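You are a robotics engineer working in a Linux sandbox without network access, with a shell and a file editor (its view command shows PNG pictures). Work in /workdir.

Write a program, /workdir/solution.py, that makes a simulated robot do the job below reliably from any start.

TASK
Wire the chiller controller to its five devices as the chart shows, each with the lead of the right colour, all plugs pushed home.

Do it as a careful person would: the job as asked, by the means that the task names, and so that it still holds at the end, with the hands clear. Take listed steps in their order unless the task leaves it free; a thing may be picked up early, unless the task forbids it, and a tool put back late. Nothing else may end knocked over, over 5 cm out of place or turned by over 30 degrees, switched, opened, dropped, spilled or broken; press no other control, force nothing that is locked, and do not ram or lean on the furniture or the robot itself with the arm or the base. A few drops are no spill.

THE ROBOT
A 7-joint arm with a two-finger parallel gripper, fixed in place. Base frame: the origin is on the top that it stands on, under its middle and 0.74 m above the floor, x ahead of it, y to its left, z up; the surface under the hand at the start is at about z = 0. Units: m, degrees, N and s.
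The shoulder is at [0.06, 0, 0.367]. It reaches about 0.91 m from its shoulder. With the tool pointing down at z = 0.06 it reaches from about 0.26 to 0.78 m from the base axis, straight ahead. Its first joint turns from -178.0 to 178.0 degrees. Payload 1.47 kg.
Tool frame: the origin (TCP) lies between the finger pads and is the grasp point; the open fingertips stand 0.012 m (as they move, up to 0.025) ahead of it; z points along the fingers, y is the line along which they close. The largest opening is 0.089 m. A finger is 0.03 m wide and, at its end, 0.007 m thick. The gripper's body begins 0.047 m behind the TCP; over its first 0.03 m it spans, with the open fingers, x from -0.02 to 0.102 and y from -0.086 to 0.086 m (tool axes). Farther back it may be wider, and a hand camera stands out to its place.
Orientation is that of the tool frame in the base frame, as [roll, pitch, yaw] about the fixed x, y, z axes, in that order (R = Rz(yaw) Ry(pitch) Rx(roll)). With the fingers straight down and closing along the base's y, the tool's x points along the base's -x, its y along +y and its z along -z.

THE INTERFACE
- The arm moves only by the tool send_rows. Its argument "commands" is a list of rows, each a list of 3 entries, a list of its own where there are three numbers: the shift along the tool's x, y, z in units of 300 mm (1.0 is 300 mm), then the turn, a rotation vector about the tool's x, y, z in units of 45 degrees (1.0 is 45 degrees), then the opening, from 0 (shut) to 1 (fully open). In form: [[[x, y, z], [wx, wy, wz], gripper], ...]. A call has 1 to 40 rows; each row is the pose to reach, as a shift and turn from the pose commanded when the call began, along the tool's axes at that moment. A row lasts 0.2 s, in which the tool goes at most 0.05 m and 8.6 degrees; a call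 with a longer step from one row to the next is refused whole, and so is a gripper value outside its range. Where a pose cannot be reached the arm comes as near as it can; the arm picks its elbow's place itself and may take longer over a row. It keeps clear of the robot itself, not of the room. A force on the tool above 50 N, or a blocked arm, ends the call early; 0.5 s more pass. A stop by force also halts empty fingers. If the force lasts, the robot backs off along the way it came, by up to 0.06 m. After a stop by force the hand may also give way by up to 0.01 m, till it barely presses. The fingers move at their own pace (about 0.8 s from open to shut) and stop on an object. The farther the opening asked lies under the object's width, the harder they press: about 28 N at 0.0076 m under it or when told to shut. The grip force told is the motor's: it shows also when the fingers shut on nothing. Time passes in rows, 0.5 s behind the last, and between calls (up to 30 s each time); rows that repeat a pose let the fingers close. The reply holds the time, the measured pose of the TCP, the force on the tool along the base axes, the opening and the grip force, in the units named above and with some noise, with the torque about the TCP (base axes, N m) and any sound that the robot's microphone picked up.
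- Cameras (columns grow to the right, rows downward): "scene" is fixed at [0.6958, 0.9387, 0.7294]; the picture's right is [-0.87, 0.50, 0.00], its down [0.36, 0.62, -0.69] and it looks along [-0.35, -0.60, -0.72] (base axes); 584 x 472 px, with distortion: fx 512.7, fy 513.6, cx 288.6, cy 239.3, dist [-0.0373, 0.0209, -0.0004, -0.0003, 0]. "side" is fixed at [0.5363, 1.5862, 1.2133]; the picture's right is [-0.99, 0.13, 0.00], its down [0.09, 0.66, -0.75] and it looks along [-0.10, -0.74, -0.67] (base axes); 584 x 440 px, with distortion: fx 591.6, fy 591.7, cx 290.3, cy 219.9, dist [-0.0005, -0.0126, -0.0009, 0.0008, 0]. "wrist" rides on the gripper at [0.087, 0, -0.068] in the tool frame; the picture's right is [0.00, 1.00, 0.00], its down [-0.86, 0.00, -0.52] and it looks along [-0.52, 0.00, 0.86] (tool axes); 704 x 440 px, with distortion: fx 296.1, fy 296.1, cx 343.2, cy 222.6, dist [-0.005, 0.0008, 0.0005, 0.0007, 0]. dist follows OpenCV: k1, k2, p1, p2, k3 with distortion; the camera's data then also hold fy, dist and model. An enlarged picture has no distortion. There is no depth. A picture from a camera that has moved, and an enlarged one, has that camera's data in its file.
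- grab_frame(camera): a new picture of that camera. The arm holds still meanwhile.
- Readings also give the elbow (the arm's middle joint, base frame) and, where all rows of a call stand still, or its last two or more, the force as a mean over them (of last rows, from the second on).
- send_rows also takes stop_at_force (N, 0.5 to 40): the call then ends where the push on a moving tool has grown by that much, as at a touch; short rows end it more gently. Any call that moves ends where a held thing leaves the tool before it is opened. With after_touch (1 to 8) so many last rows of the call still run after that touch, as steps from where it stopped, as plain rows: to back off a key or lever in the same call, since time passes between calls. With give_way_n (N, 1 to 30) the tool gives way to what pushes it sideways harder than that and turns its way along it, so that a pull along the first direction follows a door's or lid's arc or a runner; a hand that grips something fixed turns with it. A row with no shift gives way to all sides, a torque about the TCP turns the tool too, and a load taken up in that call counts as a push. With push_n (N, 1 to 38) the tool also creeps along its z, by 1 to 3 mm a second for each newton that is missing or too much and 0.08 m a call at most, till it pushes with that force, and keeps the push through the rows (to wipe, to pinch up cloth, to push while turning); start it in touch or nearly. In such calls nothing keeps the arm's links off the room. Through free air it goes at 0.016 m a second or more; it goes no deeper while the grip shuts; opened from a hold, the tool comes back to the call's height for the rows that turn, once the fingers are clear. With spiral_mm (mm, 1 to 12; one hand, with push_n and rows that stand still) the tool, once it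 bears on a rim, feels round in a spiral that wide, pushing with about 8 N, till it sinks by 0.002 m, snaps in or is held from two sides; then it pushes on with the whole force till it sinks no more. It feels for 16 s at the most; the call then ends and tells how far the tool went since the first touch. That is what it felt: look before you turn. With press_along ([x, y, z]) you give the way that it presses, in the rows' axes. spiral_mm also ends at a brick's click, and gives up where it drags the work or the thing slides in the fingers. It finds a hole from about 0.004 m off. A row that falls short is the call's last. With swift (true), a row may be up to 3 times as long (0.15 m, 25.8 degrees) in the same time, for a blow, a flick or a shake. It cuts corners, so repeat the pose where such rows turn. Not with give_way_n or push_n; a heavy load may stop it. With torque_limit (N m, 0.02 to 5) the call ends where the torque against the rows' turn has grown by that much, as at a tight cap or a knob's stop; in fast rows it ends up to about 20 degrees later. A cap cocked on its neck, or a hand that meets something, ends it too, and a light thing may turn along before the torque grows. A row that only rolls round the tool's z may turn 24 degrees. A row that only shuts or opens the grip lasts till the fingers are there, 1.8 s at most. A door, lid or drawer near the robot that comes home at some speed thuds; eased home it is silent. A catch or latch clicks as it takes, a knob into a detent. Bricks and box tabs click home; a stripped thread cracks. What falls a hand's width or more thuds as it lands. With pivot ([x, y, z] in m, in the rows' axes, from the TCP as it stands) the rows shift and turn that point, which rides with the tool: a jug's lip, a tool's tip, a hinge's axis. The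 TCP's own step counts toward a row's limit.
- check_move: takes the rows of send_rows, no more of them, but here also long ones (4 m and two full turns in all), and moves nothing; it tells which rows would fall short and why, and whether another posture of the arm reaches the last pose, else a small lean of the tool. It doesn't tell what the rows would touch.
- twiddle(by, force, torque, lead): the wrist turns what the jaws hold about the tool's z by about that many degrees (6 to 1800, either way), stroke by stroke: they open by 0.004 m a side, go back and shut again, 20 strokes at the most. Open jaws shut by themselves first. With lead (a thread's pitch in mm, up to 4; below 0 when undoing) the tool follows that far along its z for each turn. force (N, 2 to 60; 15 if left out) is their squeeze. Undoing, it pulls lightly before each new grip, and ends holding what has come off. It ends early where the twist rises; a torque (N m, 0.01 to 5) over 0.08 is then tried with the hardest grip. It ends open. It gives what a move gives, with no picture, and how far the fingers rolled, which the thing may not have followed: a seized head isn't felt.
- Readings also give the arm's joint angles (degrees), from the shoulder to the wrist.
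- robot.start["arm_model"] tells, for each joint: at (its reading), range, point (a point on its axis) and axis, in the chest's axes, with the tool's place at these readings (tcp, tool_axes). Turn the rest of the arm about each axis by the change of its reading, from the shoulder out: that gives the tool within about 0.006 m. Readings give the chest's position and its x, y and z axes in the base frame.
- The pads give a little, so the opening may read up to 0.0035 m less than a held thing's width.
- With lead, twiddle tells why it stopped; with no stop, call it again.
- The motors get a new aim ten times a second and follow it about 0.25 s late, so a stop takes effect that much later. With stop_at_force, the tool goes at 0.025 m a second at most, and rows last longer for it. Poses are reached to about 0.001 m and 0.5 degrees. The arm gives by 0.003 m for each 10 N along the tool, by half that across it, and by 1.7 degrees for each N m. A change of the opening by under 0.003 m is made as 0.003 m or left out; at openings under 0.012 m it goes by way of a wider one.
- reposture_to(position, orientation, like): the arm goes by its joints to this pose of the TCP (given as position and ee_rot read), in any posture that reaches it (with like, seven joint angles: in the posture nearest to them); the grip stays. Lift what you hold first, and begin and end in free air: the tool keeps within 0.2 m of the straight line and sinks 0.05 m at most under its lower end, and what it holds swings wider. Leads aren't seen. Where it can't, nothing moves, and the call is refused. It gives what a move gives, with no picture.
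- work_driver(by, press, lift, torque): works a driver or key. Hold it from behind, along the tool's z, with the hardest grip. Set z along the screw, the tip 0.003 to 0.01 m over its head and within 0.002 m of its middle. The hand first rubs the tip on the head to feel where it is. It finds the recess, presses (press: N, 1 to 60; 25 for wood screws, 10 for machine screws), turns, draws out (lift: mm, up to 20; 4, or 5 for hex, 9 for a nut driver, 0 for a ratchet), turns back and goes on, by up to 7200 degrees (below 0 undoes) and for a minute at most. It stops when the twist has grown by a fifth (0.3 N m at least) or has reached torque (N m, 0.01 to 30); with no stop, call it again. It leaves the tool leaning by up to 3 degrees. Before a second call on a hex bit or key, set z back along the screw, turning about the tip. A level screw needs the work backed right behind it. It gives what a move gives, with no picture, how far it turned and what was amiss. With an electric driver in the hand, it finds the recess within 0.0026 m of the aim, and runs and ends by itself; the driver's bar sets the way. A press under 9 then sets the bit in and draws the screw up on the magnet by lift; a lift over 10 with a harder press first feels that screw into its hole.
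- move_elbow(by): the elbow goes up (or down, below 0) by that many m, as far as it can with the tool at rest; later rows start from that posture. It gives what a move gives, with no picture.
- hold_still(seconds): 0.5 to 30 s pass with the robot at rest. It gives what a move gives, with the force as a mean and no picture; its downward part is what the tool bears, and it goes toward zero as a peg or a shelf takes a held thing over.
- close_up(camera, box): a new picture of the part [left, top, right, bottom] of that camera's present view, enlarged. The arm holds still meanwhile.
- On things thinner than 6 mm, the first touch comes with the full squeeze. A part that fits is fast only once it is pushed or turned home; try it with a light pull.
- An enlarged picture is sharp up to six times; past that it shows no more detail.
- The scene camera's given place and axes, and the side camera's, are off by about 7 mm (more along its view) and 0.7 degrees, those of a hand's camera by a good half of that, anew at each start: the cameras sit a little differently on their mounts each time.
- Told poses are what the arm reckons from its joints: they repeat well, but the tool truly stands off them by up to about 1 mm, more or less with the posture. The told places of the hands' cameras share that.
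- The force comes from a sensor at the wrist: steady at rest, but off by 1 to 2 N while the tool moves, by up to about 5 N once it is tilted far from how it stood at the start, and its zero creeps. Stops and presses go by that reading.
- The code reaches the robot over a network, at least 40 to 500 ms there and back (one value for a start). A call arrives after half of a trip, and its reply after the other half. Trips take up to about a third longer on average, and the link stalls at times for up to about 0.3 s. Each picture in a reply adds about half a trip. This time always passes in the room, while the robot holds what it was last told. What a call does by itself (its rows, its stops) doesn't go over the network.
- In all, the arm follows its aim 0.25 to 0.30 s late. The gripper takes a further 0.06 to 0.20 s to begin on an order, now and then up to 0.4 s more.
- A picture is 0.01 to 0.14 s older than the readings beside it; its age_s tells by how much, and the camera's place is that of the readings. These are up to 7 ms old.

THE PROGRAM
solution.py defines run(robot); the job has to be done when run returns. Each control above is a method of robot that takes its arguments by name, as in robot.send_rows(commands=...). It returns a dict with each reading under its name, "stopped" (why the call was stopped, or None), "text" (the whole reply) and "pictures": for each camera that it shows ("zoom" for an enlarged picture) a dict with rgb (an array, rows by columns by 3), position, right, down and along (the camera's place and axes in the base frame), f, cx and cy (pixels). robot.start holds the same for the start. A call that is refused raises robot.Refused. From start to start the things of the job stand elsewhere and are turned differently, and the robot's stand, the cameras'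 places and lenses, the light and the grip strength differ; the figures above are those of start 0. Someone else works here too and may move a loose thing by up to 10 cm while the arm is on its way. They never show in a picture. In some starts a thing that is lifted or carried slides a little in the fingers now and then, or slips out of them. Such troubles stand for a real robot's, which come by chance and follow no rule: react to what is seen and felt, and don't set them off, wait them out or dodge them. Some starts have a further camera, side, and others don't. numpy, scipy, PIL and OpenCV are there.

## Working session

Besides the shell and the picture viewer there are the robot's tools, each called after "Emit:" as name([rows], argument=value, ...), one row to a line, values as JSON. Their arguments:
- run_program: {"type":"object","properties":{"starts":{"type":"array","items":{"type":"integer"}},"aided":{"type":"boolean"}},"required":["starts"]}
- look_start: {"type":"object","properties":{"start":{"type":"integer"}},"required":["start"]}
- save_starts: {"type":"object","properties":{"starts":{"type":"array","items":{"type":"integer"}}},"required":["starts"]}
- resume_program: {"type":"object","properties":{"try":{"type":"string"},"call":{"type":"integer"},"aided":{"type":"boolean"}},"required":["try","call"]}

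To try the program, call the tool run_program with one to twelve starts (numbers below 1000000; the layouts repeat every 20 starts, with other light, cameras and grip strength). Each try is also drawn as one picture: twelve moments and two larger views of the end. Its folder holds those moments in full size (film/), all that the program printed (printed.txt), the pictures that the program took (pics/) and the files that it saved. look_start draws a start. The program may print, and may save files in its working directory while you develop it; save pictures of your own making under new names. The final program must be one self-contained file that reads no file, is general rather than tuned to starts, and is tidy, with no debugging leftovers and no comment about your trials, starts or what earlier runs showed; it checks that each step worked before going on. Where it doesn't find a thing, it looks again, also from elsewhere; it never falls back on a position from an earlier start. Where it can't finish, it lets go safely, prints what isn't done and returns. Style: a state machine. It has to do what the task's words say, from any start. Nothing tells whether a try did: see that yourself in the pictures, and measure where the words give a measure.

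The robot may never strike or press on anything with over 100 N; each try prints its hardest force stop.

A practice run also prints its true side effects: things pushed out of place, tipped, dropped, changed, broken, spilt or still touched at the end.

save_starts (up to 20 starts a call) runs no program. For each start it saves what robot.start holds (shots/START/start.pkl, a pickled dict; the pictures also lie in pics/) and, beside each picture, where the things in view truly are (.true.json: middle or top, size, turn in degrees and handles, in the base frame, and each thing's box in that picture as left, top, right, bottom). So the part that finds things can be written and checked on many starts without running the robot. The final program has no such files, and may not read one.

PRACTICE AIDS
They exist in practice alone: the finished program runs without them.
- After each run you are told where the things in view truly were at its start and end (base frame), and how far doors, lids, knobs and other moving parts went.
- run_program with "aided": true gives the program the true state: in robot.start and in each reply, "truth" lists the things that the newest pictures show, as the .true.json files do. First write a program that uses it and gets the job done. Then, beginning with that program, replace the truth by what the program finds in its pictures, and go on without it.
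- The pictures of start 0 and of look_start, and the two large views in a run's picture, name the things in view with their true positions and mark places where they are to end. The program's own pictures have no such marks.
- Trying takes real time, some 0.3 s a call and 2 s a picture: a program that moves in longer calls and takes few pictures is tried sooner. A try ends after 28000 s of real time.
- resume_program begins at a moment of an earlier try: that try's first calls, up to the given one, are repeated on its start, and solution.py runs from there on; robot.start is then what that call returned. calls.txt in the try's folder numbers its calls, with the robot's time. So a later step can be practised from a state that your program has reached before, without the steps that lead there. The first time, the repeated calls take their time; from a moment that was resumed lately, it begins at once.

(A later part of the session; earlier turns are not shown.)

```bash
cd /workdir; cat dev/p5_job.py | head -420
```

```text
# ---------------------------------------------------------------------------------------------- the job

# Poses to look from: x, y, z, and the hand's heading, lean and roll.
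UNIT_VIEW = (0.0, -0.13, 0.33, 90, -18, 0)
SOCKET_VIEWS = ((0.0, -0.06, 0.13, 90, 10, 0), (0.0, -0.055, 0.11, 120, 10, 0), (0.0, -0.055, 0.11, 60, 10, 0),
                (0.0, -0.045, 0.11, 90, 0, 22), (0.0, -0.045, 0.11, 90, 0, -22), (0.0, -0.05, 0.08, 90, 0, 0))
LABEL_VIEW = (0.0, -0.1, 0.32, 90, 40, 0)
CHART_VIEWS = ((0.0, -0.05, 0.36, 90, 32, 0), (0.05, -0.02, 0.39, 90, 27, 0), (-0.05, -0.12, 0.38, 90, 38, 0))
BENCH_VIEWS = ((0.0, -0.1, 0.36, 90, -18, 0), (-0.12, -0.1, 0.36, 90, -18, 0), (0.12, -0.1, 0.36, 90, -18, 0))
BENCH_BOX = (-0.46, -0.37, 0.46, -0.012)

HANG_HEIGHT, HANG_BEHIND = 0.47, 0.08
PLUG_WIDTHS, CORD_WIDTHS = (0.011, 0.0165), (0.0015, 0.0105)
BOOT_HOLD = Hold(-BODY_HALF - FINGER_HALF - 0.002, 0.019, 0.0)
SEARCH = ((0, 0, 0.0006), (0, 0, 0.0025), (0, 0, -0.002), (0.002, 0, 0.0006), (-0.002, 0, 0.0006))
PUSHES = (17, 22, 27, 32, 37)
MOST_TAKES, MOST_SETBACKS = 14, 30


def pose(view):
    return np.array(view[:3]), tool_axes(*view[3:])


class Job:
    """The state machine. Each state is a method that returns the next one, or raises Trouble."""

    def __init__(self, robot):
        self.hand = Hand(robot)
        self.wiring = {}  # colour: (port, device)
        self.filled = {}  # socket: colour
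        self.loose, self.inspected = set(), set()
        self.planner = Planner(self.hand, self.filled)
        self.takes, self.tugs = dict.fromkeys(COLOURS, 0), dict.fromkeys(COLOURS, 0)
        self.failures, self.setbacks, self.failed_state = [], 0, None
        self.bench = self.edge = None

        # The work in hand.
        self.colour = self.grasp = self.hold = self.socket = self.other_end = None
        self.offset, self.depth, self.bias, self.misses, self.pushes = np.zeros(3), 0.0, 0.0, 0, 0

    def run(self):
        state = self.locate_unit
        while state:
            log('STATE', state.__name__)
            try:
                state = state()
            except Trouble as trouble:
                log('TROUBLE', trouble)
                print(f"{state.__name__}: {trouble}")
                self.setbacks += 1
                self.failed_state, state = state, self.recover if self.setbacks < MOST_SETBACKS + 3 else self.report

    # Moves and checks that the states share.

    def has_between_fingers(self, widths):
        return widths[0] < self.hand.width < widths[1]

    def open_sockets(self, colour):
        return [name for name in self.wiring[colour] if name not in self.filled]

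    def anchor(self):
        """The place on the bench under the socket that the lead in hand is in already, or None."""
        return next((socket_place(name) * (1, 1, 0) for name in self.wiring[self.colour] if name in self.filled), None)

    def expect_held(self):
        if self.hold and not self.has_between_fingers(PLUG_WIDTHS):
            raise Trouble("the plug has left the fingers")

    def expect_free(self, stopped):
        self.expect_held()
        if stopped:
            raise Trouble(f"a move was stopped: {stopped}")

    def move(self, place, axes=None, within=0.006, **options):
        self.expect_free(self.hand.move(place, axes, **options))
        if np.linalg.norm(self.hand.place - place) > within:
            raise Trouble("a move fell short")

    def travel(self, place, axes, side=None):
        """Swings to a pose, by way of one above the bench where the direct way is not clear or is refused."""
        hand, side = self.hand, side or self.planner.side
        joints = hand.joints_for(place, axes, side)
        if joints is None or self.planner.clear_path(joints):
            with suppress(Refusal):
                self.expect_free(hand.swing(place, axes, side))
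                return
        log('detour')
        between = np.r_[np.clip((place + hand.place)[0] / 2, -0.15, 0.15), -0.13, 0.2]
        self.expect_free(hand.swing(between, self.planner.facing_panel(between), self.planner.side))
        self.expect_free(hand.swing(place, axes, side))

    def carry(self, x, y, z, **options):
        """A slow move through the air, facing the panel."""
        place = np.array([x, y, z])
        self.move(place, self.planner.facing_panel(place), within=0.1, step=0.018, **options)

    def withdraw(self, distance=HOVER):
        self.move(self.hand.place - distance * self.hand.axes[:, 2], within=0.04, step=0.02)

    def let_go(self):
        self.hold = None
        self.hand.grip(GRIP_OPENING)

    def close_on(self, grasp):
        """Comes down from the hover until the fingertips touch, and shuts. Returns how far above the bench."""
        hand, along = self.hand, grasp.axes[:, 2]
        self.move(grasp.place - 0.04 * along, grasp.axes, step=0.02)
        hand.move(grasp.place + 0.005 * along, step=0.004, stop_at_force=3)
        gap = (grasp.place - hand.place) @ along
        if gap > 0.011:
            raise Trouble("the fingers came down on something")
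        hand.grip(0.0)
        log(f'gap {gap * 1000:.1f} w {hand.width * 1000:.1f}')
        return gap

    def socket_pose(self, shift, hold=None):
        """The tool's pose that has a held plug in line with the socket, its middle `shift` from there."""
        hold = hold or self.hold
        axes = self.planner.socket_axes(self.socket, hold)
        if axes is None:
            raise Trouble(f"socket {self.socket} is out of reach")
        return socket_place(self.socket) + self.offset + shift - axes @ hold.place, axes

    def free_room(self):
        """A map of how far it is from each place on the bench to anything but the lead in hand."""
        bench = self.bench
        own = cv2.dilate((bench.maps[self.colour] > 0.3).astype(np.uint8), np.ones((3, 3), np.uint8))
        free = ~(bench.taken & (own == 0)) & bench.known
        room = cv2.distanceTransform(free.astype(np.uint8), cv2.DIST_L2, 3) * bench.STEP
        return cv2.GaussianBlur(np.minimum(room, 0.04), (0, 0), 10)

    def landing(self, start, angles, penalty):
        """The best place for a lead's free plug when its other one is in the socket above `start`."""
        room = self.free_room()
        places = [start + reach * direction(-90 + angle) for reach in np.arange(0.25, 0.335, 0.01) for angle in angles]
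        return max(places, key=lambda p: (self.edge + 0.095 < p[1] < -0.12, self.bench.at(room, p) + 0.03 * p[1]
                                          - 0.25 * self.planner.discomfort(p) - penalty(p)))

    def failed_at(self, plug):
        return sum(p.colour == plug.colour and np.linalg.norm(p.place - plug.place) < 0.015 for p in self.failures)

    # Getting to know the unit.

    def overviews(self):
        """Pictures that may show the unit: those of the fixed cameras, then the hand's as it looks round."""
        hand = self.hand
        for camera in sorted(set(hand.robot.start["pictures"]) - {"wrist"}):
            yield View(hand.robot.grab_frame(camera=camera)["pictures"][camera], Frame())
        for azimuth in (0, 40, -40, 80, -80):
            hand.frame = Frame()
            self.expect_free(hand.swing(0.45 * direction(azimuth) + 0.5 * UP, tool_axes(azimuth + 180, -30)))
            yield hand.look()

    def locate_unit(self):
        """Finds the unit roughly, and then from straight above."""
        hand = self.hand
        hand.grip(FULL_OPENING)
        self.move(np.r_[hand.place[:2], 0.38], within=0.05)
        for view in self.overviews():
            hand.frame, match = find_unit(view)
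            log('match', match)
            if match > 0.6 and hand.joints_for(*pose(UNIT_VIEW)) is not None:
                self.expect_free(hand.swing(*pose(UNIT_VIEW)))
                hand.frame, match = find_unit(View(hand.look().picture, Frame()))
                log('match', match)
                if match > 0.6:
                    return self.calibrate
        raise Trouble("the controller is not in sight")

    def calibrate(self):
        """Looks at the sockets from several sides, to learn where they and the hand camera truly are."""
        hand, sightings, miss = self.hand, [], np.inf
        looks = [(*pose(view), PORTS) for view in SOCKET_VIEWS]
        for x in (-0.2, 0.2):
            place = np.array([x, -0.06, 0.115])
            looks.append((place, self.planner.facing_panel(place), [n for n in DEVICES if abs(DEVICES[n] - x) < 0.05]))
        for place, axes, names in looks:
            self.travel(place, axes)
            view = hand.zoom((345, 241), 141)
            for name in names:
                found = find_socket(view, name, 0.016 if len(sightings) < 10 else 0.008)
                if found is not None:
                    sightings.append((view.picture, name, view.project(found)))
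            if not sightings:
                raise Trouble("the ports are not where the controller seemed to be")
            hand.frame, hand.mount, miss = fit_mount(sightings, hand.frame, hand.mount)
        log('fit', hand.frame.origin, hand.frame.yaw, hand.mount * 1000, miss, len(sightings), 'shoulder', hand.shoulder)
        if len(sightings) < 12 or miss > 0.0006:
            hand.mount = np.zeros(6)
            raise Trouble("the sightings of the sockets do not agree")
        return self.read_wiring

    def read_wiring(self):
        hand = self.hand
        self.travel(*pose(LABEL_VIEW))
        panels = [hand.look_at(np.array([x, 0.017, DEVICE_TOP]), 0.075) for x in (-0.23, 0.0, 0.24)]
        for view in CHART_VIEWS:
            self.travel(*pose(view))
            ends = np.reshape(list(chart_bars(hand.look()).values()), (-1, 2))
            if len(ends):
                chart = hand.zoom((ends.min(0) + ends.max(0)) / 2, 0.8 * np.ptp(ends, axis=0).max())
                self.wiring = read_chart(chart, panels)
            if self.wiring:
                log('wiring', self.wiring)
                self.let_go()
                return self.survey
        raise Trouble("the chart cannot be read")

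    # Taking a lead.

    def choices(self, bench, colour):
        """The ways to go on with a lead, as (cost, state, grasp). A begun one is first, then those near the panel."""
        plugs = [plug for plug in bench.plugs(colour) if plug.place[1] > self.edge + 0.005][:4]
        begun = len(self.open_sockets(colour)) == 1
        order = -8.0 if begun else -20 * np.median([plug.place[1] for plug in plugs] or [-0.2])
        looped = bench.looped(set() if begun else set(self.filled.values()))
        yield order + 5.0 + 3.0 * self.tugs[colour], self.tug, None
        for plug in plugs:
            grasp = self.planner.grasp(plug)
            SEEN.append(plug)
            if grasp:
                doubt = (clutter(bench, plug) + 5.5 * pinned(bench, plug, looped) + 3 * (1 - plug.score)
                         + 2.5 * self.failed_at(plug))
                log(f'   {colour} {plug.place[:2]} h{plug.heading:.0f} s{plug.score:.2f} lean {grasp.lean} roll {grasp.roll} clutter {clutter(bench, plug):.2f} pinned {pinned(bench, plug, looped):.2f} cost {order + grasp.cost + doubt:.2f}')
                yield order + grasp.cost + doubt, self.pick, grasp
            else: log(f'   {colour} {plug.place[:2]} h{plug.heading:.0f} s{plug.score:.2f} no grasp')

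    def survey(self):
        """Maps the bench, from further places if that shows no plug to take, and chooses what to do next."""
        hand, options = self.hand, []
        colours = [colour for colour in self.wiring if self.open_sockets(colour) and self.takes[colour] < MOST_TAKES]
        if not colours:
            return self.inspect
        for view in BENCH_VIEWS:
            self.travel(*pose(view))
            bench = Bench([hand.zoom((x, 128), 128) for x in (225, 479)], BENCH_BOX)
            self.edge = self.edge or bench.front_edge()
            options += [(*choice, colour, bench) for colour in colours for choice in self.choices(bench, colour)]
            _, state, self.grasp, self.colour, self.bench = min(options, key=lambda option: option[0])
            if self.grasp:
                break
        show_bench(self)
        self.takes[self.colour] += 1
        return state

    def look_closely(self, plug):
        """The pose of a plug on the bench as the hand sees it from its hover."""
        view = self.hand.look_at(plug.place, 0.05)
        keep('pick', view, plug)
        near = Bench([view], np.r_[plug.place[:2] - 0.06, plug.place[:2] + 0.06])
        guesses = [other for other in near.plugs(plug.colour) if np.linalg.norm(other.place - plug.place) < 0.025][:1]
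        fits = [fit_lying(view, guess) for guess in guesses + [plug, plug.reversed()]]
        best = max(fits, key=lambda fit: fit.score)
        log(f'pick {plug.colour} at {(best.place[:2] * 1000).round()} h{best.heading:.0f} moved {((best.place - plug.place)[:2] * 1000).round()} s', *[f'{f.score:.2f}' for f in fits])
        if best.score < 0.3:
            raise Trouble("the plug is not where it was")
        return best

    def pick(self):
        grasp = self.grasp
        self.failures.append(grasp.plug)
        for _ in range(3):
            self.travel(grasp.hover, grasp.axes, grasp.side)
            rough, grasp = grasp, self.planner.grasp(self.look_closely(grasp.plug))
            if grasp is None:
                raise Trouble("the plug cannot be taken")
            if grasp.side == rough.side and np.linalg.norm(grasp.axes - rough.axes) < 0.45:
                break
        else:
            raise Trouble("the pictures of the plug do not agree")
        log('lean', grasp.lean, grasp.roll, grasp.side * self.planner.side)
        gap = self.close_on(grasp)
        if not self.has_between_fingers(PLUG_WIDTHS):
            raise Trouble("the fingers did not close on the plug alone")
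        self.failures.pop()
        self.grasp, self.misses, self.other_end = grasp, 0, None
        self.hold = Hold(grasp.hold.x, grasp.hold.z + (0.5 * gap if gap > 0.0025 else 0.0), grasp.lean)
        self.withdraw(0.012)
        if self.hand.move(grasp.hover, step=0.005, stop_at_force=4):
            return self.put_back
        self.expect_held()
        sockets = self.open_sockets(self.colour)
        self.socket = min(sockets, key=lambda name: self.planner.towards * SOCKETS[name])
        return self.lay_out if len(sockets) == 2 else self.line_up

    def lay_out(self):
        """Lifts the lead out from among the others, and lays its other plug down on a free place."""
        plug, towards = self.grasp.plug, self.planner.towards
        before = self.planner.line_up(self.socket)[0] * (1, 1, 0)
        self.other_end = self.landing(socket_place(self.socket) * (1, 1, 0), towards * np.arange(16, 72, 2),
                                      lambda p: 0.4 * max(0.0, 0.23 - np.linalg.norm(p - before)))
        log('landing', (self.other_end[:2] * 1000).round())
        x = towards * np.clip(towards * plug.place[0], -0.2, 0.22)
        place = np.array([x, np.clip(plug.place[1], -0.2, -0.1), 0.27])
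        if self.hand.move(place, step=0.01, stop_at_force=4):
            return self.put_back
        self.travel(place, self.planner.facing_panel(place))
        place = np.array([x, -0.14, HANG_HEIGHT])
        if self.hand.move(place, self.planner.facing_panel(place), step=0.018, stop_at_force=5):
            return self.put_back
        x, y = self.other_end[0] + 0.025 * towards, self.other_end[1] + HANG_BEHIND
        self.carry(x, y, HANG_HEIGHT, rest=4)
        self.hand.call("hold_still", self.hand.commanded(), seconds=2.5)
        self.carry(x - 0.1 * towards, y, HANG_HEIGHT - 0.1)
        self.carry(before[0], before[1], 0.14)
        return self.line_up

    def put_back(self):
        """Returns a plug whose cord is caught to where it lay, and counts that against taking it again."""
        grasp = self.grasp
        self.expect_held()
        self.failures.append(grasp.plug)
        if self.hand.place[2] > grasp.hover[2] + 0.01:
            self.travel(grasp.hover, grasp.axes, grasp.side)
        self.hand.move(grasp.place, step=0.005, stop_at_force=5)
        self.let_go()
        raise Trouble(f"the {self.colour} lead is caught")

    def cord_grasp(self):
        """A grasp of the cord as near to its free end as may be, the cord's heading there, and its way so far."""
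        bench, anchor = self.bench, self.anchor()
        points, ways = bench.cord(self.colour, np.array([self.planner.towards, 0, 0]) if anchor is None else anchor)
        spots = []
        for index in np.flatnonzero((ways > 0.12) & (points[:, 1] > self.edge + 0.02))[::3]:
            near = points[np.abs(ways - ways[index]) < 0.02]
            spot = Plug(self.colour, points[index] * (1, 1, 0) + CORD_RADIUS * UP, bearing(near[-1] - near[0]))
            if not bench.at(bench.thick, near).any():
                cost = 2 * clutter(bench, spot) + self.failed_at(spot) + 10 * self.planner.discomfort(spot.place)
                spots.append((cost + 3 * abs(ways[index] - 0.33), ways[index], spot))
        for _, way, spot in sorted(spots, key=lambda entry: entry[0]):
            grasps = [self.planner.grasp(either, (0, 6, -6)) for either in (spot, spot.reversed())]
            if any(grasps):
                return min(filter(None, grasps), key=lambda grasp: grasp.cost), spot.heading, way
        raise Trouble(f"the {self.colour} cord is not within reach")

    def tug(self):
        """Takes a lead by its cord and draws a plug that cannot be taken, or is not in sight, onto the open bench."""
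        hand, anchor = self.hand, self.anchor()
        self.tugs[self.colour] += 1
        grasp, heading, way = self.cord_grasp()
        self.failures.append(grasp.plug)
        if anchor is None:
            target, swing = np.array([-0.13 * np.sign(grasp.place[0]), self.edge + 0.11, 0.0]), 0.0
        else:
            reach = self.landing(anchor, np.r_[-70:-39:2, 40:71:2],
                                 lambda p: 0.0002 * abs(wrap(bearing(p - anchor) - heading))) - anchor
            target = anchor + unit(reach) * max(0.75 * way, np.linalg.norm(reach) + way - LEAD_LENGTH)
            swing = np.clip(wrap(bearing(reach) - heading), -90, 90)
        log(f'tug {self.colour} at {(grasp.plug.place[:2] * 1000).round()} to {(target[:2] * 1000).round()} h{heading:.0f} swing {swing:.0f} way {way:.2f} lean {grasp.lean} {grasp.roll}')
        self.travel(grasp.hover, grasp.axes, grasp.side)
        self.close_on(grasp)
        if not self.has_between_fingers(CORD_WIDTHS):
            raise Trouble("the cord is not between the fingers")
        hand.move(0.85 * grasp.place + 0.15 * target + 0.07 * UP, step=0.005, stop_at_force=6)
        hand.move(target + 0.1 * UP, tool_axes(grasp.plug.heading + swing), step=0.005, stop_at_force=6)
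        hand.move(np.r_[hand.place[:2], FINGER_TIP + 0.004], step=0.005, stop_at_force=4)
        self.let_go()
        self.withdraw()
        return self.survey

    def put_down(self):
        """Lays the held plug on a free part of the bench, so that it can be taken afresh."""
        hand, room, anchor = self.hand, self.free_room(), self.anchor()
        other = next(p for p in (anchor, self.other_end, hand.place * (1, 1, 0)) if p is not None)

        def merit(place):
            apart = np.linalg.norm(place - other)
            return (self.bench.at(room, place + np.outer((-0.03, 0, 0.02), INWARD)).min() + 0.03 * place[1]
                    - 0.5 * self.planner.discomfort(place) - 0.5 * max(0.0, 0.2 - apart, apart - 0.29))

        place = max(lattice(np.arange(-0.3, 0.3, 0.01), np.arange(-0.2, -0.075, 0.01), (BODY_RADIUS,)), key=merit)
        log('put down', (place[:2] * 1000).round())
        axes = tool_axes(90, float(np.clip(self.hold.lean, -15.0, 20.0)))
        place = place - axes @ self.hold.place
        if hand.place[2] < 0.1:
            self.withdraw(0.04)
        self.travel(place + 0.08 * UP, axes)
        self.move(place + 0.02 * UP, step=0.015)
        hand.move(place - 0.004 * UP, step=0.004, stop_at_force=3)
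        self.let_go()
        self.withdraw()
        return self.survey

    # Plugging in.

    def line_up(self):
        """Brings the plug near its socket and looks at how it sits in the fingers."""
        hand = self.hand
        place, axes = self.planner.line_up(self.socket)
        if self.misses == 0:
            self.travel(place - 0.05 * axes[:, 2], axes)
        self.move(place, axes, step=0.015, rest=2)
        view = hand.look_at(hand.place + hand.axes @ self.hold.place, 0.026)
        keep_hand('before', self, view)
        was = self.hold
        self.hold = fit_held(view, hand, self.colour, self.hold)
        log(f'hold {was.x * 1000:.1f} {was.z * 1000:.1f} {was.lean:.0f} -> {self.hold.x * 1000:.1f} {self.hold.z * 1000:.1f} {self.hold.lean:.1f} s{self.hold.score:.2f}')
        usable = self.hold.firm and self.planner.socket_axes(self.socket, self.hold) is not None
        return self.insert if usable and self.misses < len(SEARCH) else self.put_down

    def insert(self):
        """Aims at the socket that the camera shows between the fingers, and feels whether the pin goes in."""
        hand, socket = self.hand, socket_place(self.socket)
        self.offset = np.zeros(3)
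        self.move(*self.socket_pose(GATE), step=0.02, rest=0)
        self.move(*self.socket_pose(STAND_OFF), step=0.012, rest=2)
        view = hand.look_at(socket, 0.02)
        found = find_socket(view, self.socket, 0.005)
        keep('socket', view, None)
        if found is not None:
            self.offset = found - socket
        log('socket', self.socket, None if found is None else (self.offset[[0, 2]] * 1000).round(1))
        self.move(*self.socket_pose(SEARCH[self.misses] - (PIN_TIP + 0.004) * INWARD), step=0.008, rest=3)
        self.bias, hand.snapped = -hand.force @ INWARD, False
        hand.press(INWARD, self.bias + 4)
        touch = hand.place[1]
        if not hand.snapped:
            hand.press(INWARD, self.bias + 12)
```

```bash
cd /workdir; sed -n 420,540p dev/p5_job.py; cat dev/wrap.py
```

```text
            hand.press(INWARD, self.bias + 12)
        depth = (hand.place + hand.axes @ self.hold.place)[1]
        log(f'touch {(depth - hand.place[1] + touch) * 1000:.1f} {depth * 1000:.1f} bias {self.bias:.1f}', 'SNAP' * hand.snapped)
        if hand.snapped or hand.place[1] - touch > 0.001 and depth > -0.0235:
            self.pushes = 0
            return self.push_home
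        self.misses += 1
        self.move(hand.place - 0.02 * INWARD, step=0.008)
        self.move(*self.socket_pose(GATE), step=0.015)
        return self.line_up

    def push_home(self):
        """Pushes harder and harder until the plug snaps in, then lets go."""
        hand = self.hand
        for force in PUSHES[:None if self.pushes else -1]:
            if hand.snapped or hand.place[1] > -FINGER_HALF - 0.0015:
                break
            hand.press(INWARD, self.bias + force)
            log(f'push {force} {hand.place[1] * 1000:.1f}', 'SNAP' * hand.snapped)
            if FORCE_REPUSH and not self.pushes: break
        if self.pushes == 2 and not hand.snapped:
            hand.move(hand.place + 0.0012 * INWARD, rest=10)
        self.pushes += 1
        hand.press(INWARD, self.bias + 1, rows=6)
        self.let_go()
        self.filled[self.socket] = self.colour
        self.withdraw(0.06)
        return self.check_socket

    def check_socket(self):
        """Looks at how deep the plug sits."""
        hand, socket = self.hand, socket_place(self.socket) + self.offset
        view = hand.look_at(socket - 0.025 * INWARD, 0.028)
        depth, score = fit_seated(view, self.colour, socket)
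        keep('seated', view, None)
        log(f'seated {self.socket} {depth * 1000:.1f} s{score:.2f}')
        seen = score > 0.25
        self.depth = depth if seen else HOME[1] - 0.004
        home = depth > HOME[1] - 0.002 if seen else hand.snapped
        if not seen and find_socket(view, self.socket, 0.003) is not None:
            return self.start_over
        sure = hand.snapped and (depth > HOME[1] - 0.001 or not seen)
        (self.loose.discard if home else self.loose.add)(self.socket)
        if not sure and self.pushes < (2 if home else 3):
            return self.push_again
        self.withdraw(0.03)
        return self.survey

    def push_again(self):
        """Takes the plug by its boot, so that the fingers bear on the back of its body."""
        hand = self.hand
        place, axes = self.socket_pose(self.depth * INWARD, BOOT_HOLD)
        self.move(place - 0.05 * axes[:, 2], axes, step=0.015)
        hand.move(place, axes, step=0.004, rest=2, stop_at_force=4)
        self.bias, hand.snapped = -hand.force @ INWARD, False
        hand.grip(0.0)
        log(f'again w {hand.width * 1000:.1f}')
        return self.push_home if hand.width > CORD_WIDTHS[0] else self.start_over

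    def start_over(self):
        """Notes that the socket is empty after all."""
        del self.filled[self.socket]
        self.loose.discard(self.socket)
        self.inspected.clear()
        raise Trouble(f"the plug has come out of socket {self.socket}")

    # The end.

    def inspect(self):
        """Looks once more at each plug, now that no lead is moved any more."""
        names = sorted(set(self.filled) - self.inspected, key=SOCKETS.get)
        if not names:
            return self.report
        self.socket, self.colour = names[0], self.filled[names[0]]
        self.inspected.add(self.socket)
        self.offset, self.pushes, self.hand.snapped = np.zeros(3), 1, self.socket not in self.loose
        place, axes = self.socket_pose(HOME, PLAIN_HOLD)
        self.travel(place - HOVER * axes[:, 2], axes)
        self.move(place - 0.06 * axes[:, 2])
        return self.check_socket

    def recover(self):
        """Frees the hand without dropping anything, and goes back to looking."""
        hand = self.hand
        if self.hold and self.has_between_fingers(PLUG_WIDTHS):
            if self.failed_state not in (self.put_down, self.recover):
                return self.put_down
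            hand.move(np.r_[hand.place[:2], FINGER_TIP], step=0.012, stop_at_force=3)
        self.let_go()
        if hand.place[2] < 0.13:
            hand.move(hand.place - HOVER * hand.axes[:, 2], step=0.02)
        if self.setbacks >= MOST_SETBACKS:
            return self.report
        return self.survey if self.wiring else self.locate_unit

    def report(self):
        """Lifts the hand clear and tells what is not done."""
        if self.wiring and self.setbacks < MOST_SETBACKS:
            self.travel(*pose(BENCH_VIEWS[0]))
            self.grasp = None; self.bench = Bench([self.hand.zoom((x, 128), 128) for x in (225, 479)], BENCH_BOX); show_bench(self)
        faults = [f"the {colour} lead is not {'pushed home' if name in self.filled else 'plugged in'} at {name}"
                  for colour, names in self.wiring.items() for name in names
                  if name not in self.filled or name in self.loose]
        if not self.wiring:
            faults = ["nothing is wired, as the unit or its chart was not made out"]
        print("Not done: " + "; ".join(faults) if faults else "All five leads are wired and pushed home.")


def run(robot):
    Job(robot).run()


# ======== development wrapper (not part of the final program)
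import pickle, time, traceback, builtins
def log(*a):
    with open('log.txt', 'a') as f: builtins.print(*a, file=f)
np.set_printoptions(precision=4, suppress=True, linewidth=200)
class Spy:
    def __init__(s, r): s._r = r; s.start = r.start; s.Refused = r.Refused; s.n = 0
    def __getattr__(s, name):
        f = getattr(s._r, name)
        def call(**k):
            s.n += 1
            try: r = f(**k)
            except s.Refused as e:
                log(f'#{s.n} {name} REFUSED {e}'); s.n -= 1; raise
            LAST[0] = r
            o = {a: b for a, b in k.items() if a not in ('commands', 'position', 'orientation', 'like')}
            if 'position' in r and 'joint angles' in r:
                fr = HAND[0].frame if HAND else Frame()
                extra = [l[:110] for l in r['text'].split('\n') if ':' not in l[:45] or l.startswith('heard') or l.startswith('stopped') or l.startswith('spiral')]
                log(f"  #{s.n} {name[:4]} {len(k.get('commands', []))} {o or ''} t{r['time_s']} p{(fr.from_base(r['position'])*1000).round(1)} F{(fr.axes.T@r['wrist_force']).round(1)} w{r['grip_width']*1000:.1f}/{r['grip_force']} J{np.round(r['joint angles']).astype(int)} {extra or ''}")
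            else: log(f'  #{s.n} {name} {o}', r['text'][:200] if name == 'check_move' else '')
            return r
        return call
HAND = []; LAST = [None]
_hand_init = Hand.__init__
def _hi(self, robot): _hand_init(self, robot); HAND[:] = [self]
Hand.__init__ = _hi
def dump(name, obj): pickle.dump(obj, open(name + '.pkl', 'wb'))
_run = run
def run(robot):
    try: _run(Spy(robot))
    except Exception: print(traceback.format_exc()); log(traceback.format_exc())
COUNT = [0]
def _name(tag): COUNT[0] += 1; return f'k{COUNT[0]:03d}_{tag}'
SEEN = []; FORCE_REPUSH = False
def show_bench(job):
    b = job.bench; plugs = SEEN[:]; SEEN.clear()
    im = np.clip(b.image[::-1, :, ::-1] * 190, 0, 255).astype(np.uint8).copy()
    px = lambda p: (int((p[0] - b.corner[0]) / b.STEP), len(im) - 1 - int((p[1] - b.corner[1]) / b.STEP))
    for p in plugs:
        cv2.arrowedLine(im, px(p.place + 0.02 * direction(p.heading)), px(p.place + 0.04 * direction(p.heading)), (255, 0, 255), 1, tipLength=0.3)
        if job.grasp is not None and job.grasp.plug is p: cv2.circle(im, px(p.place), 30, (255, 0, 255), 1)
    n = _name('bench'); cv2.imwrite(n + '.png', im); log('saved', n)
def keep(tag, view, plug):
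    n = _name(tag); log('saved', n)
    cv2.imwrite(n + '.jpg', view.rgb[..., ::-1])
    if plug is not None: dump(n, dict(picture=view.picture, frame=(HAND[0].frame.origin, HAND[0].frame.yaw), mount=HAND[0].mount, plug=(plug.colour, plug.place, plug.heading)))
def keep_hand(tag, job, view):
    h = job.hand; n = _name(tag); log('saved', n)
    cv2.imwrite(n + '.jpg', view.rgb[..., ::-1])
    dump(n, dict(picture=view.picture, frame=(h.frame.origin, h.frame.yaw), mount=h.mount, place=h.place, axes=h.axes, held=(job.hold.x, job.hold.z, job.hold.lean), colour=job.colour, truth=truth_plugs(LAST[0]), socket=job.socket))
def truth_plugs(reply):
    t = reply.get('truth') or []
    if isinstance(t, dict): t = t.get('things', [])
    return [(x['name'].split()[0], HAND[0].frame.from_base(x['centre'])) for x in t if 'plug' in x['name']]
def truth_log(job):
    log('truth', LAST[0].get('time_s'), *[((p - job.hand.place * (1, 1, 0)) * 1000).round().astype(int) for c, p in truth_plugs(LAST[0]) if c == job.grasp.plug.colour and p[2] < 0.25])
```

```bash
cd /workdir; cat dev/p2_see.py dev/p3_leads.py
```

```text
# --------------------------------------------------------------------------------------------- pictures

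class View:
    """A picture with its camera, placed in a frame. `mount` corrects the camera's told place and axes."""

    def __init__(self, picture, frame, mount=None):
        self.picture, self.frame, self.rgb = picture, frame, np.ascontiguousarray(picture["rgb"])
        self.place = frame.from_base(picture["position"])
        self.axes = frame.axes.T @ np.column_stack([picture["right"], picture["down"], picture["along"]])
        if mount is not None:
            self.place = self.place + self.axes @ mount[:3]
            self.axes = self.axes @ Rotation.from_rotvec(mount[3:]).as_matrix()
        self.focal = np.array([picture["f"], picture.get("fy", picture["f"])])
        self.centre = np.array([picture["cx"], picture["cy"]])
        self.size = np.array(self.rgb.shape[1::-1])

    def project(self, points):
        seen = (np.asarray(points) - self.place) @ self.axes
        depth = np.maximum(seen[..., 2], 1e-3)
        x, y = np.clip(seen[..., 0] / depth, -3, 3), np.clip(seen[..., 1] / depth, -3, 3)
        if "dist" in self.picture:
            k1, k2, p1, p2, _ = self.picture["dist"]
            r = np.minimum(x * x + y * y, 2.5)
            gain = 1 + k1 * r + k2 * r * r
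            x, y = x * gain + 2 * p1 * x * y + p2 * (r + 2 * x * x), y * gain + p1 * (r + 2 * y * y) + 2 * p2 * x * y
        return np.stack([x, y], -1) * self.focal + self.centre

    def shows(self, points, margin=0):
        pixels = self.project(points)
        return np.all((pixels >= margin) & (pixels <= self.size - 1 - margin), -1)

    def behind_stand(self, points):
        """Which points on the bench the plate of the robot's stand hides."""
        crossings = [self.frame.to_base(points + (self.place - points) * z / self.place[2]) for z in (0.055, 0.105)]
        return np.any([np.all((p > STAND[0]) & (p < STAND[1]) | (UP > 0), -1) for p in crossings], 0)

    def sample(self, image, points):
        """The values of `image` (the picture, or something made from it) at a grid of points."""
        pixels = self.project(points).astype(np.float32)
        return cv2.remap(image, pixels[..., 0], pixels[..., 1], cv2.INTER_LINEAR, borderMode=cv2.BORDER_REPLICATE)

    def grey(self, blur=0.0):
        grey = self.rgb.astype(np.float32).mean(2)
        return cv2.GaussianBlur(grey, (0, 0), blur) if blur else grey


def grid(origin, across, xs, down, ys):
    return np.asarray(origin) + xs[None, :, None] * np.asarray(across) + ys[:, None, None] * np.asarray(down)


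def correlate(image, template, floor):
    """Normalised correlation in which patches with less contrast than `floor` score low."""
    template = ((template - template.mean()) / template.std()).astype(np.float32)
    rows, cols = template.shape

    def mean(a):
        return cv2.blur(a, (cols, rows), anchor=(0, 0))[:a.shape[0] - rows + 1, :a.shape[1] - cols + 1]

    variance = np.maximum(mean(image * image) - mean(image) ** 2, 0)
    return cv2.matchTemplate(image, template, cv2.TM_CCORR) / template.size / np.sqrt(variance + floor ** 2)


def refine(cost, first, steps, tolerance=0.02):
    """Minimises `cost` near `first`; `steps` gives the scale of each number."""
    first, steps = np.asarray(first, float), np.asarray(steps, float)
    simplex = np.vstack([np.zeros(len(first)), np.eye(len(first))])
    result = minimize(lambda q: cost(first + q * steps), simplex[0], method="Nelder-Mead",
                      options={"initial_simplex": simplex, "xatol": tolerance, "fatol": 1.0, "maxfev": 600})
    return first + result.x * steps, result.fun


def unit_top(step):
    """Points on the top faces of the controller and the terminal boxes, and their brightness (nan: elsewhere)."""
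    x, y = np.meshgrid(np.arange(-0.35, 0.35, step), np.arange(0.002, 0.104, step))
    z, shade = np.full(x.shape, CONTROLLER_TOP), np.where(np.abs(x) < 0.104, 1.0, np.nan)
    shade[(np.abs(x + 0.038) < 0.049) & (np.abs(y - 0.0605) < 0.0175)] = 0.0  # display
    shade[(np.abs(x) < 0.085) & (np.abs(y - 0.093) < 0.005)] = 0.65  # name
    for at in (0.034, 0.056, 0.078):
        shade[np.hypot(x - at, y - 0.061) < 0.0078] = 0.3  # keys
    for at in PORTS.values():
        shade[(np.abs(x - at) < 0.007) & (np.abs(y - 0.016) < 0.011)] = 0.5  # port numbers
    for at in DEVICES.values():
        box = (np.abs(x - at) < 0.027) & (y < 0.034)
        shade[box], z[box] = 0.1, DEVICE_TOP
        shade[(np.abs(x - at) < 0.023) & (np.abs(y - 0.017) < 0.013)] = 0.85  # labels
    return np.dstack([x, y, z]), shade


def find_unit(view):
    """The unit's frame as a picture in the base frame shows it, and how well it matches (0 to 1)."""
    grey, step = view.grey(1.0), 0.005
    points, shade = unit_top(step)
    columns = np.abs(points[0, :, 0]) < 0.104
    template, corner = np.nan_to_num(shade[:, columns]), points[0, columns][0]
    span, guesses = np.arange(-1.1, 1.1, step), []
    for yaw in range(0, 360, 6):
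        plane = grid(CONTROLLER_TOP * UP, direction(yaw), span, direction(yaw + 90), span)
        _, score, _, (i, j) = cv2.minMaxLoc(correlate(view.sample(grey, plane) * view.shows(plane), template, 12))
        guesses.append((score, *(plane[j, i] - turn(UP, yaw) @ corner)[:2], yaw))
    points, shade = unit_top(0.002)
    points, shade = points[~np.isnan(shade)], shade[~np.isnan(shade)]

    def mismatch(q):
        seen = view.sample(grey, Frame((q[0], q[1], 0), q[2]).to_base(points)[None])[0]
        return -np.mean((seen - seen.mean()) * (shade - shade.mean())) / shade.std() / np.hypot(seen.std(), 5)

    fits = [refine(mismatch, guess[1:], (0.005, 0.005, 2.5)) for guess in sorted(guesses)[-5:]]
    (x, y, yaw), cost = min(fits, key=lambda fit: fit[1])
    return Frame((x, y, 0), yaw), -cost


def socket_place(name):
    return np.array([SOCKETS[name], 0.0, SOCKET_Z])


def socket_scores(view, name, reach):
    """How well an empty socket matches on the panel around its expected place: the scores and their points."""
    step, half = 0.0002, 27
    near = np.arange(-half, half + 1) * step
    radius = np.hypot(near[None], near[:, None])
    if name in PORTS:
        template = np.clip((radius - HOLE_RADIUS) / 0.0004 + 0.5, 0, 1)
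    else:
        template = np.exp(-((radius - RING_RADIUS) / 0.0004) ** 2)
    span = np.arange(-half - round(reach / step), half + round(reach / step) + 1) * step
    plane = grid(socket_place(name), (1, 0, 0), span, -UP, span)
    scores = correlate(view.sample(view.grey(), plane), template, 2.0)
    plane = plane[half:-half, half:-half]
    return scores * view.shows(plane, 12), plane


def find_socket(view, name, reach):
    """Where the picture shows an empty socket on the panel, or None."""
    scores, plane = socket_scores(view, name, reach)
    _, best, _, (i, j) = cv2.minMaxLoc(scores)
    if best < (0.85 if name in PORTS else 0.55) or min(i, j) == 0 or max(i, j) == len(scores) - 1:
        return None
    weights = np.maximum(scores[j - 1:j + 2, i - 1:i + 2] - 0.9 * best, 0)
    return np.tensordot(weights, plane[j - 1:j + 2, i - 1:i + 2], 2) / weights.sum()


def fit_mount(sightings, frame, mount):
    """The unit's frame and the hand camera's mount that agree best with (picture, socket, pixel) sightings."""
    def errors(q):
        trial, out = Frame(q[:3], q[3]), []
        for picture, name, pixel in sightings:
            view, place = View(picture, trial, q[4:]), socket_place(name)
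            out.append((view.project(place) - pixel) / view.focal * np.linalg.norm(place - view.place) / 0.0002)
        return np.concatenate(out + [q[2:3] / 0.002, q[4:7] / 0.004, q[7:] / 0.007])

    scale = np.r_[[0.001] * 3, 0.1, [0.001] * 6]
    fit = least_squares(errors, np.r_[frame.origin, frame.yaw, mount], x_scale=scale, loss="soft_l1", f_scale=2.0)
    misses = np.linalg.norm(fit.fun[:2 * len(sightings)].reshape(-1, 2), axis=1) * 0.0002
    return Frame(fit.x[:3], fit.x[3]), fit.x[4:], float(np.median(misses))


# ------------------------------------------------------------------------------------- seeing the leads

HUES = {"red": 3.0, "yellow": 52.0, "green": 138.0, "blue": 215.0}


def ramp(value, low, high):
    return np.clip((value - low) / (high - low), 0.0, 1.0)


def balanced(view):
    """The picture, scaled so that the bench is white."""
    rgb = view.rgb.astype(np.float32)
    pixels = rgb[::4, ::4].reshape(-1, 3)
    pixels = pixels[np.ptp(pixels, axis=1) < 0.25 * pixels.max(1) + 8]
    bright = pixels[pixels.sum(1) >= np.percentile(pixels.sum(1), 60)]
    return rgb / np.maximum(np.median(bright, 0), 1.0).astype(np.float32)


def tints(image):
    """For each bright colour, how far each pixel of a balanced picture has it (0 to 1)."""
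    hue, saturation, value = cv2.split(cv2.cvtColor(image, cv2.COLOR_RGB2HSV))
    strength = ramp(saturation * value / (value + 0.08), 0.25, 0.45)
    return {colour: strength * ramp(np.abs(wrap(hue - at)), 30.0, 18.0) for colour, at in HUES.items()}


def darkness(image, tint, size):
    """How far each pixel is black against its surroundings within `size` pixels."""
    grey = image.mean(2)
    around = cv2.morphologyEx(cv2.blur(grey, (3, 3)), cv2.MORPH_CLOSE, np.ones((size | 1, size | 1), np.uint8))
    return ramp(grey / np.maximum(around, 0.3), 0.72, 0.52) * (1 - np.clip(2 * sum(tint.values()), 0, 1))


class Plug:
    """A plug on the bench: the middle of its body, and the heading of its pin in degrees."""

    def __init__(self, colour, place, heading, score=0.0):
        self.colour, self.place, self.heading, self.score = colour, np.array(place), heading, score

    def reversed(self):
        return Plug(self.colour, self.place, wrap(self.heading + 180.0), self.score)


def ring(along, radius, angles):
    """Points on a circle around a plug, in its own axes: along it, sideways, and towards the camera."""
    angles = np.radians(np.r_[angles, 180 - np.array(angles)])
    return np.column_stack([np.full(len(angles), along), radius * np.cos(angles), radius * np.sin(angles)])


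def plug_edges(band):
    """Edges of a plug seen from behind and above: points just inside and just outside each."""
    def both(edge):
        return edge(-band), edge(band)

    return {
        "sides": both(lambda out: np.vstack([ring(a, 0.0068 + out, [0]) for a in np.linspace(-0.012, 0.012, 9)])),
        "front": both(lambda out: ring(0.0147 + out, 0.0066 + 0.7 * out, [35, 43, 51, 59, 67])),
        "rear": both(lambda out: ring(-0.0148 - 0.7 * out, 0.0066 + out, [-20, -28, -36, -44])),
        "boot": both(lambda out: ring(-0.015 - 0.5 * (band + out), 0.0046 - out, [25, 40, 55, 70, 83])),
        "cord": both(lambda out: ring(-0.025 - 0.5 * (band - out), 0.0025 + 0.7 * out, [30, 55, 80])),
        "tail": tuple(np.vstack([ring(end * a, 0.001, [0]) for a in (0.028, 0.03, 0.032)]) for end in (-1, 1))}


class Sight:
    """A close picture, prepared for fitting the edges of a plug of one colour."""

    def __init__(self, view, colour):
        self.view = view
        image = balanced(view)
        tint = tints(image)
        light = np.log(image.max(2) + 0.01)
        if colour == "black":
            inside = ramp(light, 0.0, -1.2) * (1 - np.clip(2 * sum(tint.values()), 0, 1))
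            self.layers = {**dict.fromkeys(plug_edges(0.0), inside), "boot": 2 * light, "cord": 2 * light}
        else:
            self.layers = dict.fromkeys(plug_edges(0.0), tint[colour])

    def matcher(self, weights, band, near):
        """A function that scores plug poses, given as places and axes, by the contrast across their edges."""
        blur = 0.5 * band * self.view.focal[0] / np.linalg.norm(near - self.view.place)
        layers = {name: cv2.GaussianBlur(self.layers[name].astype(np.float32), (0, 0), blur) for name in weights}
        edges = plug_edges(band)

        def scores(places, axes):
            sides = np.cross(self.view.place - places, axes)
            sides /= np.linalg.norm(sides, axis=1, keepdims=True)
            frames, total = np.stack([axes, sides, np.cross(axes, sides)], 1), 0.0
            for name, weight in weights.items():
                inner, outer = (self.view.sample(layers[name], places[:, None] + e @ frames) for e in edges[name])
                total = total + weight * np.clip(inner - outer, -1, 1).mean(1)
            return total

        return scores


def lattice(*spans):
    return np.stack(np.meshgrid(*spans), -1).reshape(-1, len(spans))


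def fit_lying(view, plug):
    """The pose of a plug on the bench from a close picture and a rough pose."""
    sight, weights = Sight(view, plug.colour), {"sides": 0.45, "front": 0.27, "rear": 0.18, "tail": 0.1}
    ahead, side = direction(plug.heading), direction(plug.heading + 90)

    def poses(q):
        angles = np.radians(q[:, 2:])
        return plug.place + q[:, :1] * ahead + q[:, 1:2] * side, np.cos(angles) * ahead + np.sin(angles) * side

    trials = lattice(np.linspace(-0.016, 0.016, 33), np.linspace(-0.005, 0.005, 11), np.linspace(-16, 16, 9))
    best = trials[sight.matcher(weights, 0.0015, plug.place)(*poses(trials)).argmax()]
    scores = sight.matcher(weights, 0.0008, plug.place)
    best, cost = refine(lambda q: -scores(*poses(q[None]))[0], best, (0.0007, 0.0007, 2.0), 0.05)
    return Plug(plug.colour, poses(best[None])[0][0], wrap(plug.heading + best[2]), -cost)


class Hold:
    """How a plug sits in the fingers: its middle in the tool frame, and the lean of the tool that holds it level."""

    def __init__(self, x, z, lean, score=1.0):
        self.x, self.z, self.lean, self.score = x, z, lean, score
        self.place = np.array([x, 0.0, z])

    @property
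    def firm(self):
        return -0.012 < self.x < 0.002 and self.z < 0.0262 and -8.0 < self.lean < 23.0


def fit_seated(view, colour, socket):
    """How far from the panel the middle of a plug in a socket is, and how well the picture shows one there."""
    weights = {"sides": 0.25, "boot": 0.25, "rear": 0.3, "cord": 0.2}
    scores = Sight(view, colour).matcher(weights, 0.0007, socket)
    shifts = lattice(np.linspace(-0.002, 0.002, 9), np.arange(-0.029, -0.012, 0.0003), (0.0,))
    seen = scores(socket + shifts, np.tile(INWARD, (len(shifts), 1)))
    return shifts[seen.argmax(), 1], seen.max()


def fit_held(view, hand, colour, expected, trust=0.008):
    """The hold that a picture from the hand camera shows. `trust` weighs the expected depth and lean."""
    weights = {"front": 0.35, "boot": 0.25, "rear": 0.25, "cord": 0.15}
    sight, place, axes = Sight(view, colour), hand.place, hand.axes

    def cost(q, scores):
        lean = np.radians(q[:, 3:])
        seen = scores(place + q[:, :3] @ axes.T, np.sin(lean) * axes[:, 2] - np.cos(lean) * axes[:, 0])
        doubt = ((q[:, 2] - expected.z) / 0.001) ** 2 + ((q[:, 3] - expected.lean) / 2.0) ** 2
        return trust * np.log1p(doubt) + 100 * np.maximum(q[:, 2] - 0.028, 0) - seen

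    trials = lattice(np.arange(-0.014, 0.008, 0.0007), (0.0,), np.arange(0.012, 0.029, 0.0015),
                     expected.lean + np.arange(-30, 31, 2.0))
    coarse, fine = (sight.matcher(weights, band, place + axes @ expected.place) for band in (0.0009, 0.0005))
    fits = [refine(lambda q: cost(q[None], fine)[0], first, (0.0005, 0.0005, 0.001, 1.5), 0.05)
            for first in trials[np.argsort(cost(trials, coarse))[:4]]]
    (x, _, z, lean), least = min(fits, key=lambda fit: fit[1])
    return Hold(x, z, lean, -least)


class Bench:
    """A map of the bench in front of the panel, in the unit's frame: where each colour of lead lies."""

    STEP = 0.001

    def __init__(self, views, box):
        """`box` is the part of the bench to map: (x0, y0, x1, y1)."""
        self.corner = np.array([box[0], box[1], 0.005])
        xs, ys = np.arange(0, box[2] - box[0], self.STEP), np.arange(0, box[3] - box[1], self.STEP)
        self.points = grid(self.corner, (1, 0, 0), xs, INWARD, ys)
        image, self.known = np.zeros(self.points.shape, np.float32), np.zeros(self.points.shape[:2], bool)
        for view in views:
            fresh = view.shows(self.points, 2) & ~view.behind_stand(self.points) & ~self.known
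            pixel = np.linalg.norm(self.points.mean((0, 1)) - view.place) / view.focal[0]
            smooth = cv2.GaussianBlur(balanced(view), (0, 0), max(0.3, 0.35 * self.STEP / pixel))
            image[fresh] = view.sample(smooth, self.points)[fresh]
            self.known |= fresh
        dim = ((cv2.blur(image.mean(2), (3, 3)) < 0.45) & self.known).astype(np.uint8)
        bulky = cv2.morphologyEx(dim, cv2.MORPH_OPEN, cv2.getStructuringElement(cv2.MORPH_ELLIPSE, (37, 37)))
        self.known &= cv2.dilate(bulky, np.ones((25, 25), np.uint8)) == 0
        self.image = image * self.known[..., None]
        self.maps = tints(self.image)
        self.maps["black"] = darkness(self.image, self.maps, 25) * self.known
        self.taken = sum(self.maps.values()) > 0.5
        disc = cv2.getStructuringElement(cv2.MORPH_ELLIPSE, (11, 11))
        self.thick = np.any([cv2.morphologyEx((layer > 0.5).astype(np.uint8), cv2.MORPH_OPEN, disc)
                             for layer in self.maps.values()], 0)

    def at(self, layer, points):
        pixels = ((np.asarray(points) - self.corner)[..., :2] / self.STEP).astype(np.float32).reshape(1, -1, 2)
        values = cv2.remap(layer.astype(np.float32), pixels[..., 0], pixels[..., 1], cv2.INTER_LINEAR)
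        return values.reshape(np.shape(points)[:-1])

    def front_edge(self):
        """The y of the bench's front edge, or of the end of the map where that shows none."""
        middle = np.abs(self.points[0, :, 0]) < 0.2
        rows = np.median(self.image[:, middle], 1)
        ys, known = self.points[:, 0, 1], self.known[:, middle].mean(1) > 0.5
        steps = np.abs(rows[4:] - rows[:-4]).max(1) > 0.05
        return max(ys[known].min(), *ys[2:-2][steps & (ys[2:-2] < -0.28)], -1.0)

    def looped(self, colours):
        """A map of what lies under the leads of these colours, or between them and the panel."""
        cords = sum((self.maps[colour] for colour in colours), np.zeros(self.known.shape)) > 0.5
        disc = cv2.getStructuringElement(cv2.MORPH_ELLIPSE, (17, 17))
        _, parts = cv2.connectedComponents(1 - cv2.dilate(cords.astype(np.uint8), disc), connectivity=4)
        outside = parts == 1 + np.bincount(parts.ravel())[1:].argmax()
        return cv2.erode(1 - outside.astype(np.uint8), disc)

    def cord(self, colour, start):
        """Points along a colour's cord, in order of their way from the one nearest to `start`, and those ways."""
        depth = cv2.distanceTransform((self.maps[colour] > 0.5).astype(np.uint8), cv2.DIST_L2, 3)
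        smooth = cv2.GaussianBlur(depth, (0, 0), 1.0)
        points = self.points[(depth > 1.5) & (smooth > 0.93 * cv2.dilate(smooth, np.ones((3, 3), np.uint8)))]
        points = points[np.unique(np.round(points / 0.003), axis=0, return_index=True)[1]]
        if len(points) == 0:
            return points, np.zeros(0)
        apart = cdist(points, points)
        ways = dijkstra(apart * (apart < 0.025), indices=np.linalg.norm(points - start, axis=1).argmin())
        order = np.argsort(ways)[:np.isfinite(ways).sum()]
        return points[order], ways[order]

    def plugs(self, colour):
        """The plugs of a colour that lie on the bench, the clearest first."""
        own = self.maps[colour]
        solid = cv2.GaussianBlur(own, (0, 0), 4.0)
        peaks = np.argwhere((solid > 0.6) & (solid == cv2.dilate(solid, np.ones((9, 9), np.uint8))))
        found = []
        for j, i in sorted(peaks, key=lambda p: -solid[tuple(p)])[:40]:
            if all(np.linalg.norm(self.points[j, i, :2] - p.place[:2]) > 0.012 for p in found if p.score > 0.9):
                found.append(self.plug_near(colour, self.points[j, i]))
        kept, enough = [], 0.85 if colour == "black" else 0.62
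        for plug in sorted(found, key=lambda p: -p.score):
            if plug.score > enough and all(np.linalg.norm(plug.place - p.place) > 0.013 for p in kept):
                kept.append(plug)
        return kept

    def plug_near(self, colour, point):
        def patch(along, across):
            return np.array([(a, b, 0.0) for a in along for b in across]) / 1000

        body, boot = patch(range(-12, 13, 3), (-4.5, 0, 4.5)), patch((-19.5, -21, -22.5), (-1, 1))
        beside = np.vstack([patch(range(-12, 13, 4), (-11, 11)), patch((-21, -24), (-7, 7))])
        ahead = patch((19, 21, 23), (-5.5, 5.5))
        pin, cord = patch((27, 30, 33, 36), (-2, 0, 2)), patch((-27, -30, -33, -36), (-2, 0, 2))
        own, dark, tail = self.maps[colour], self.maps["black"], 0.25 if colour == "black" else 0.1

        def scores(poses):
            axes = Rotation.from_rotvec(np.radians(poses[:, 2:]) * UP).as_matrix()

            def mean(layer, part):
                return self.at(layer, np.einsum("nij,mj->nmi", axes, part) + poses[:, None] * (1, 1, 0)).mean(1)

            return (0.8 * mean(own, body) - 0.5 * mean(own, beside) - 0.3 * mean(own, ahead)
                    + 0.12 * mean(dark, boot) + tail * (mean(own, cord) - mean(own, pin)))

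        poses = np.array([(*(point + shift * direction(h))[:2], h) for h in range(0, 360, 10)
                          for shift in np.arange(-0.012, 0.013, 0.003)])
        best, cost = refine(lambda q: -scores(q[None])[0], poses[scores(poses).argmax()], (0.002, 0.002, 6.0), 0.1)
        return Plug(colour, (best[0], best[1], BODY_RADIUS), wrap(best[2]), -cost)
```

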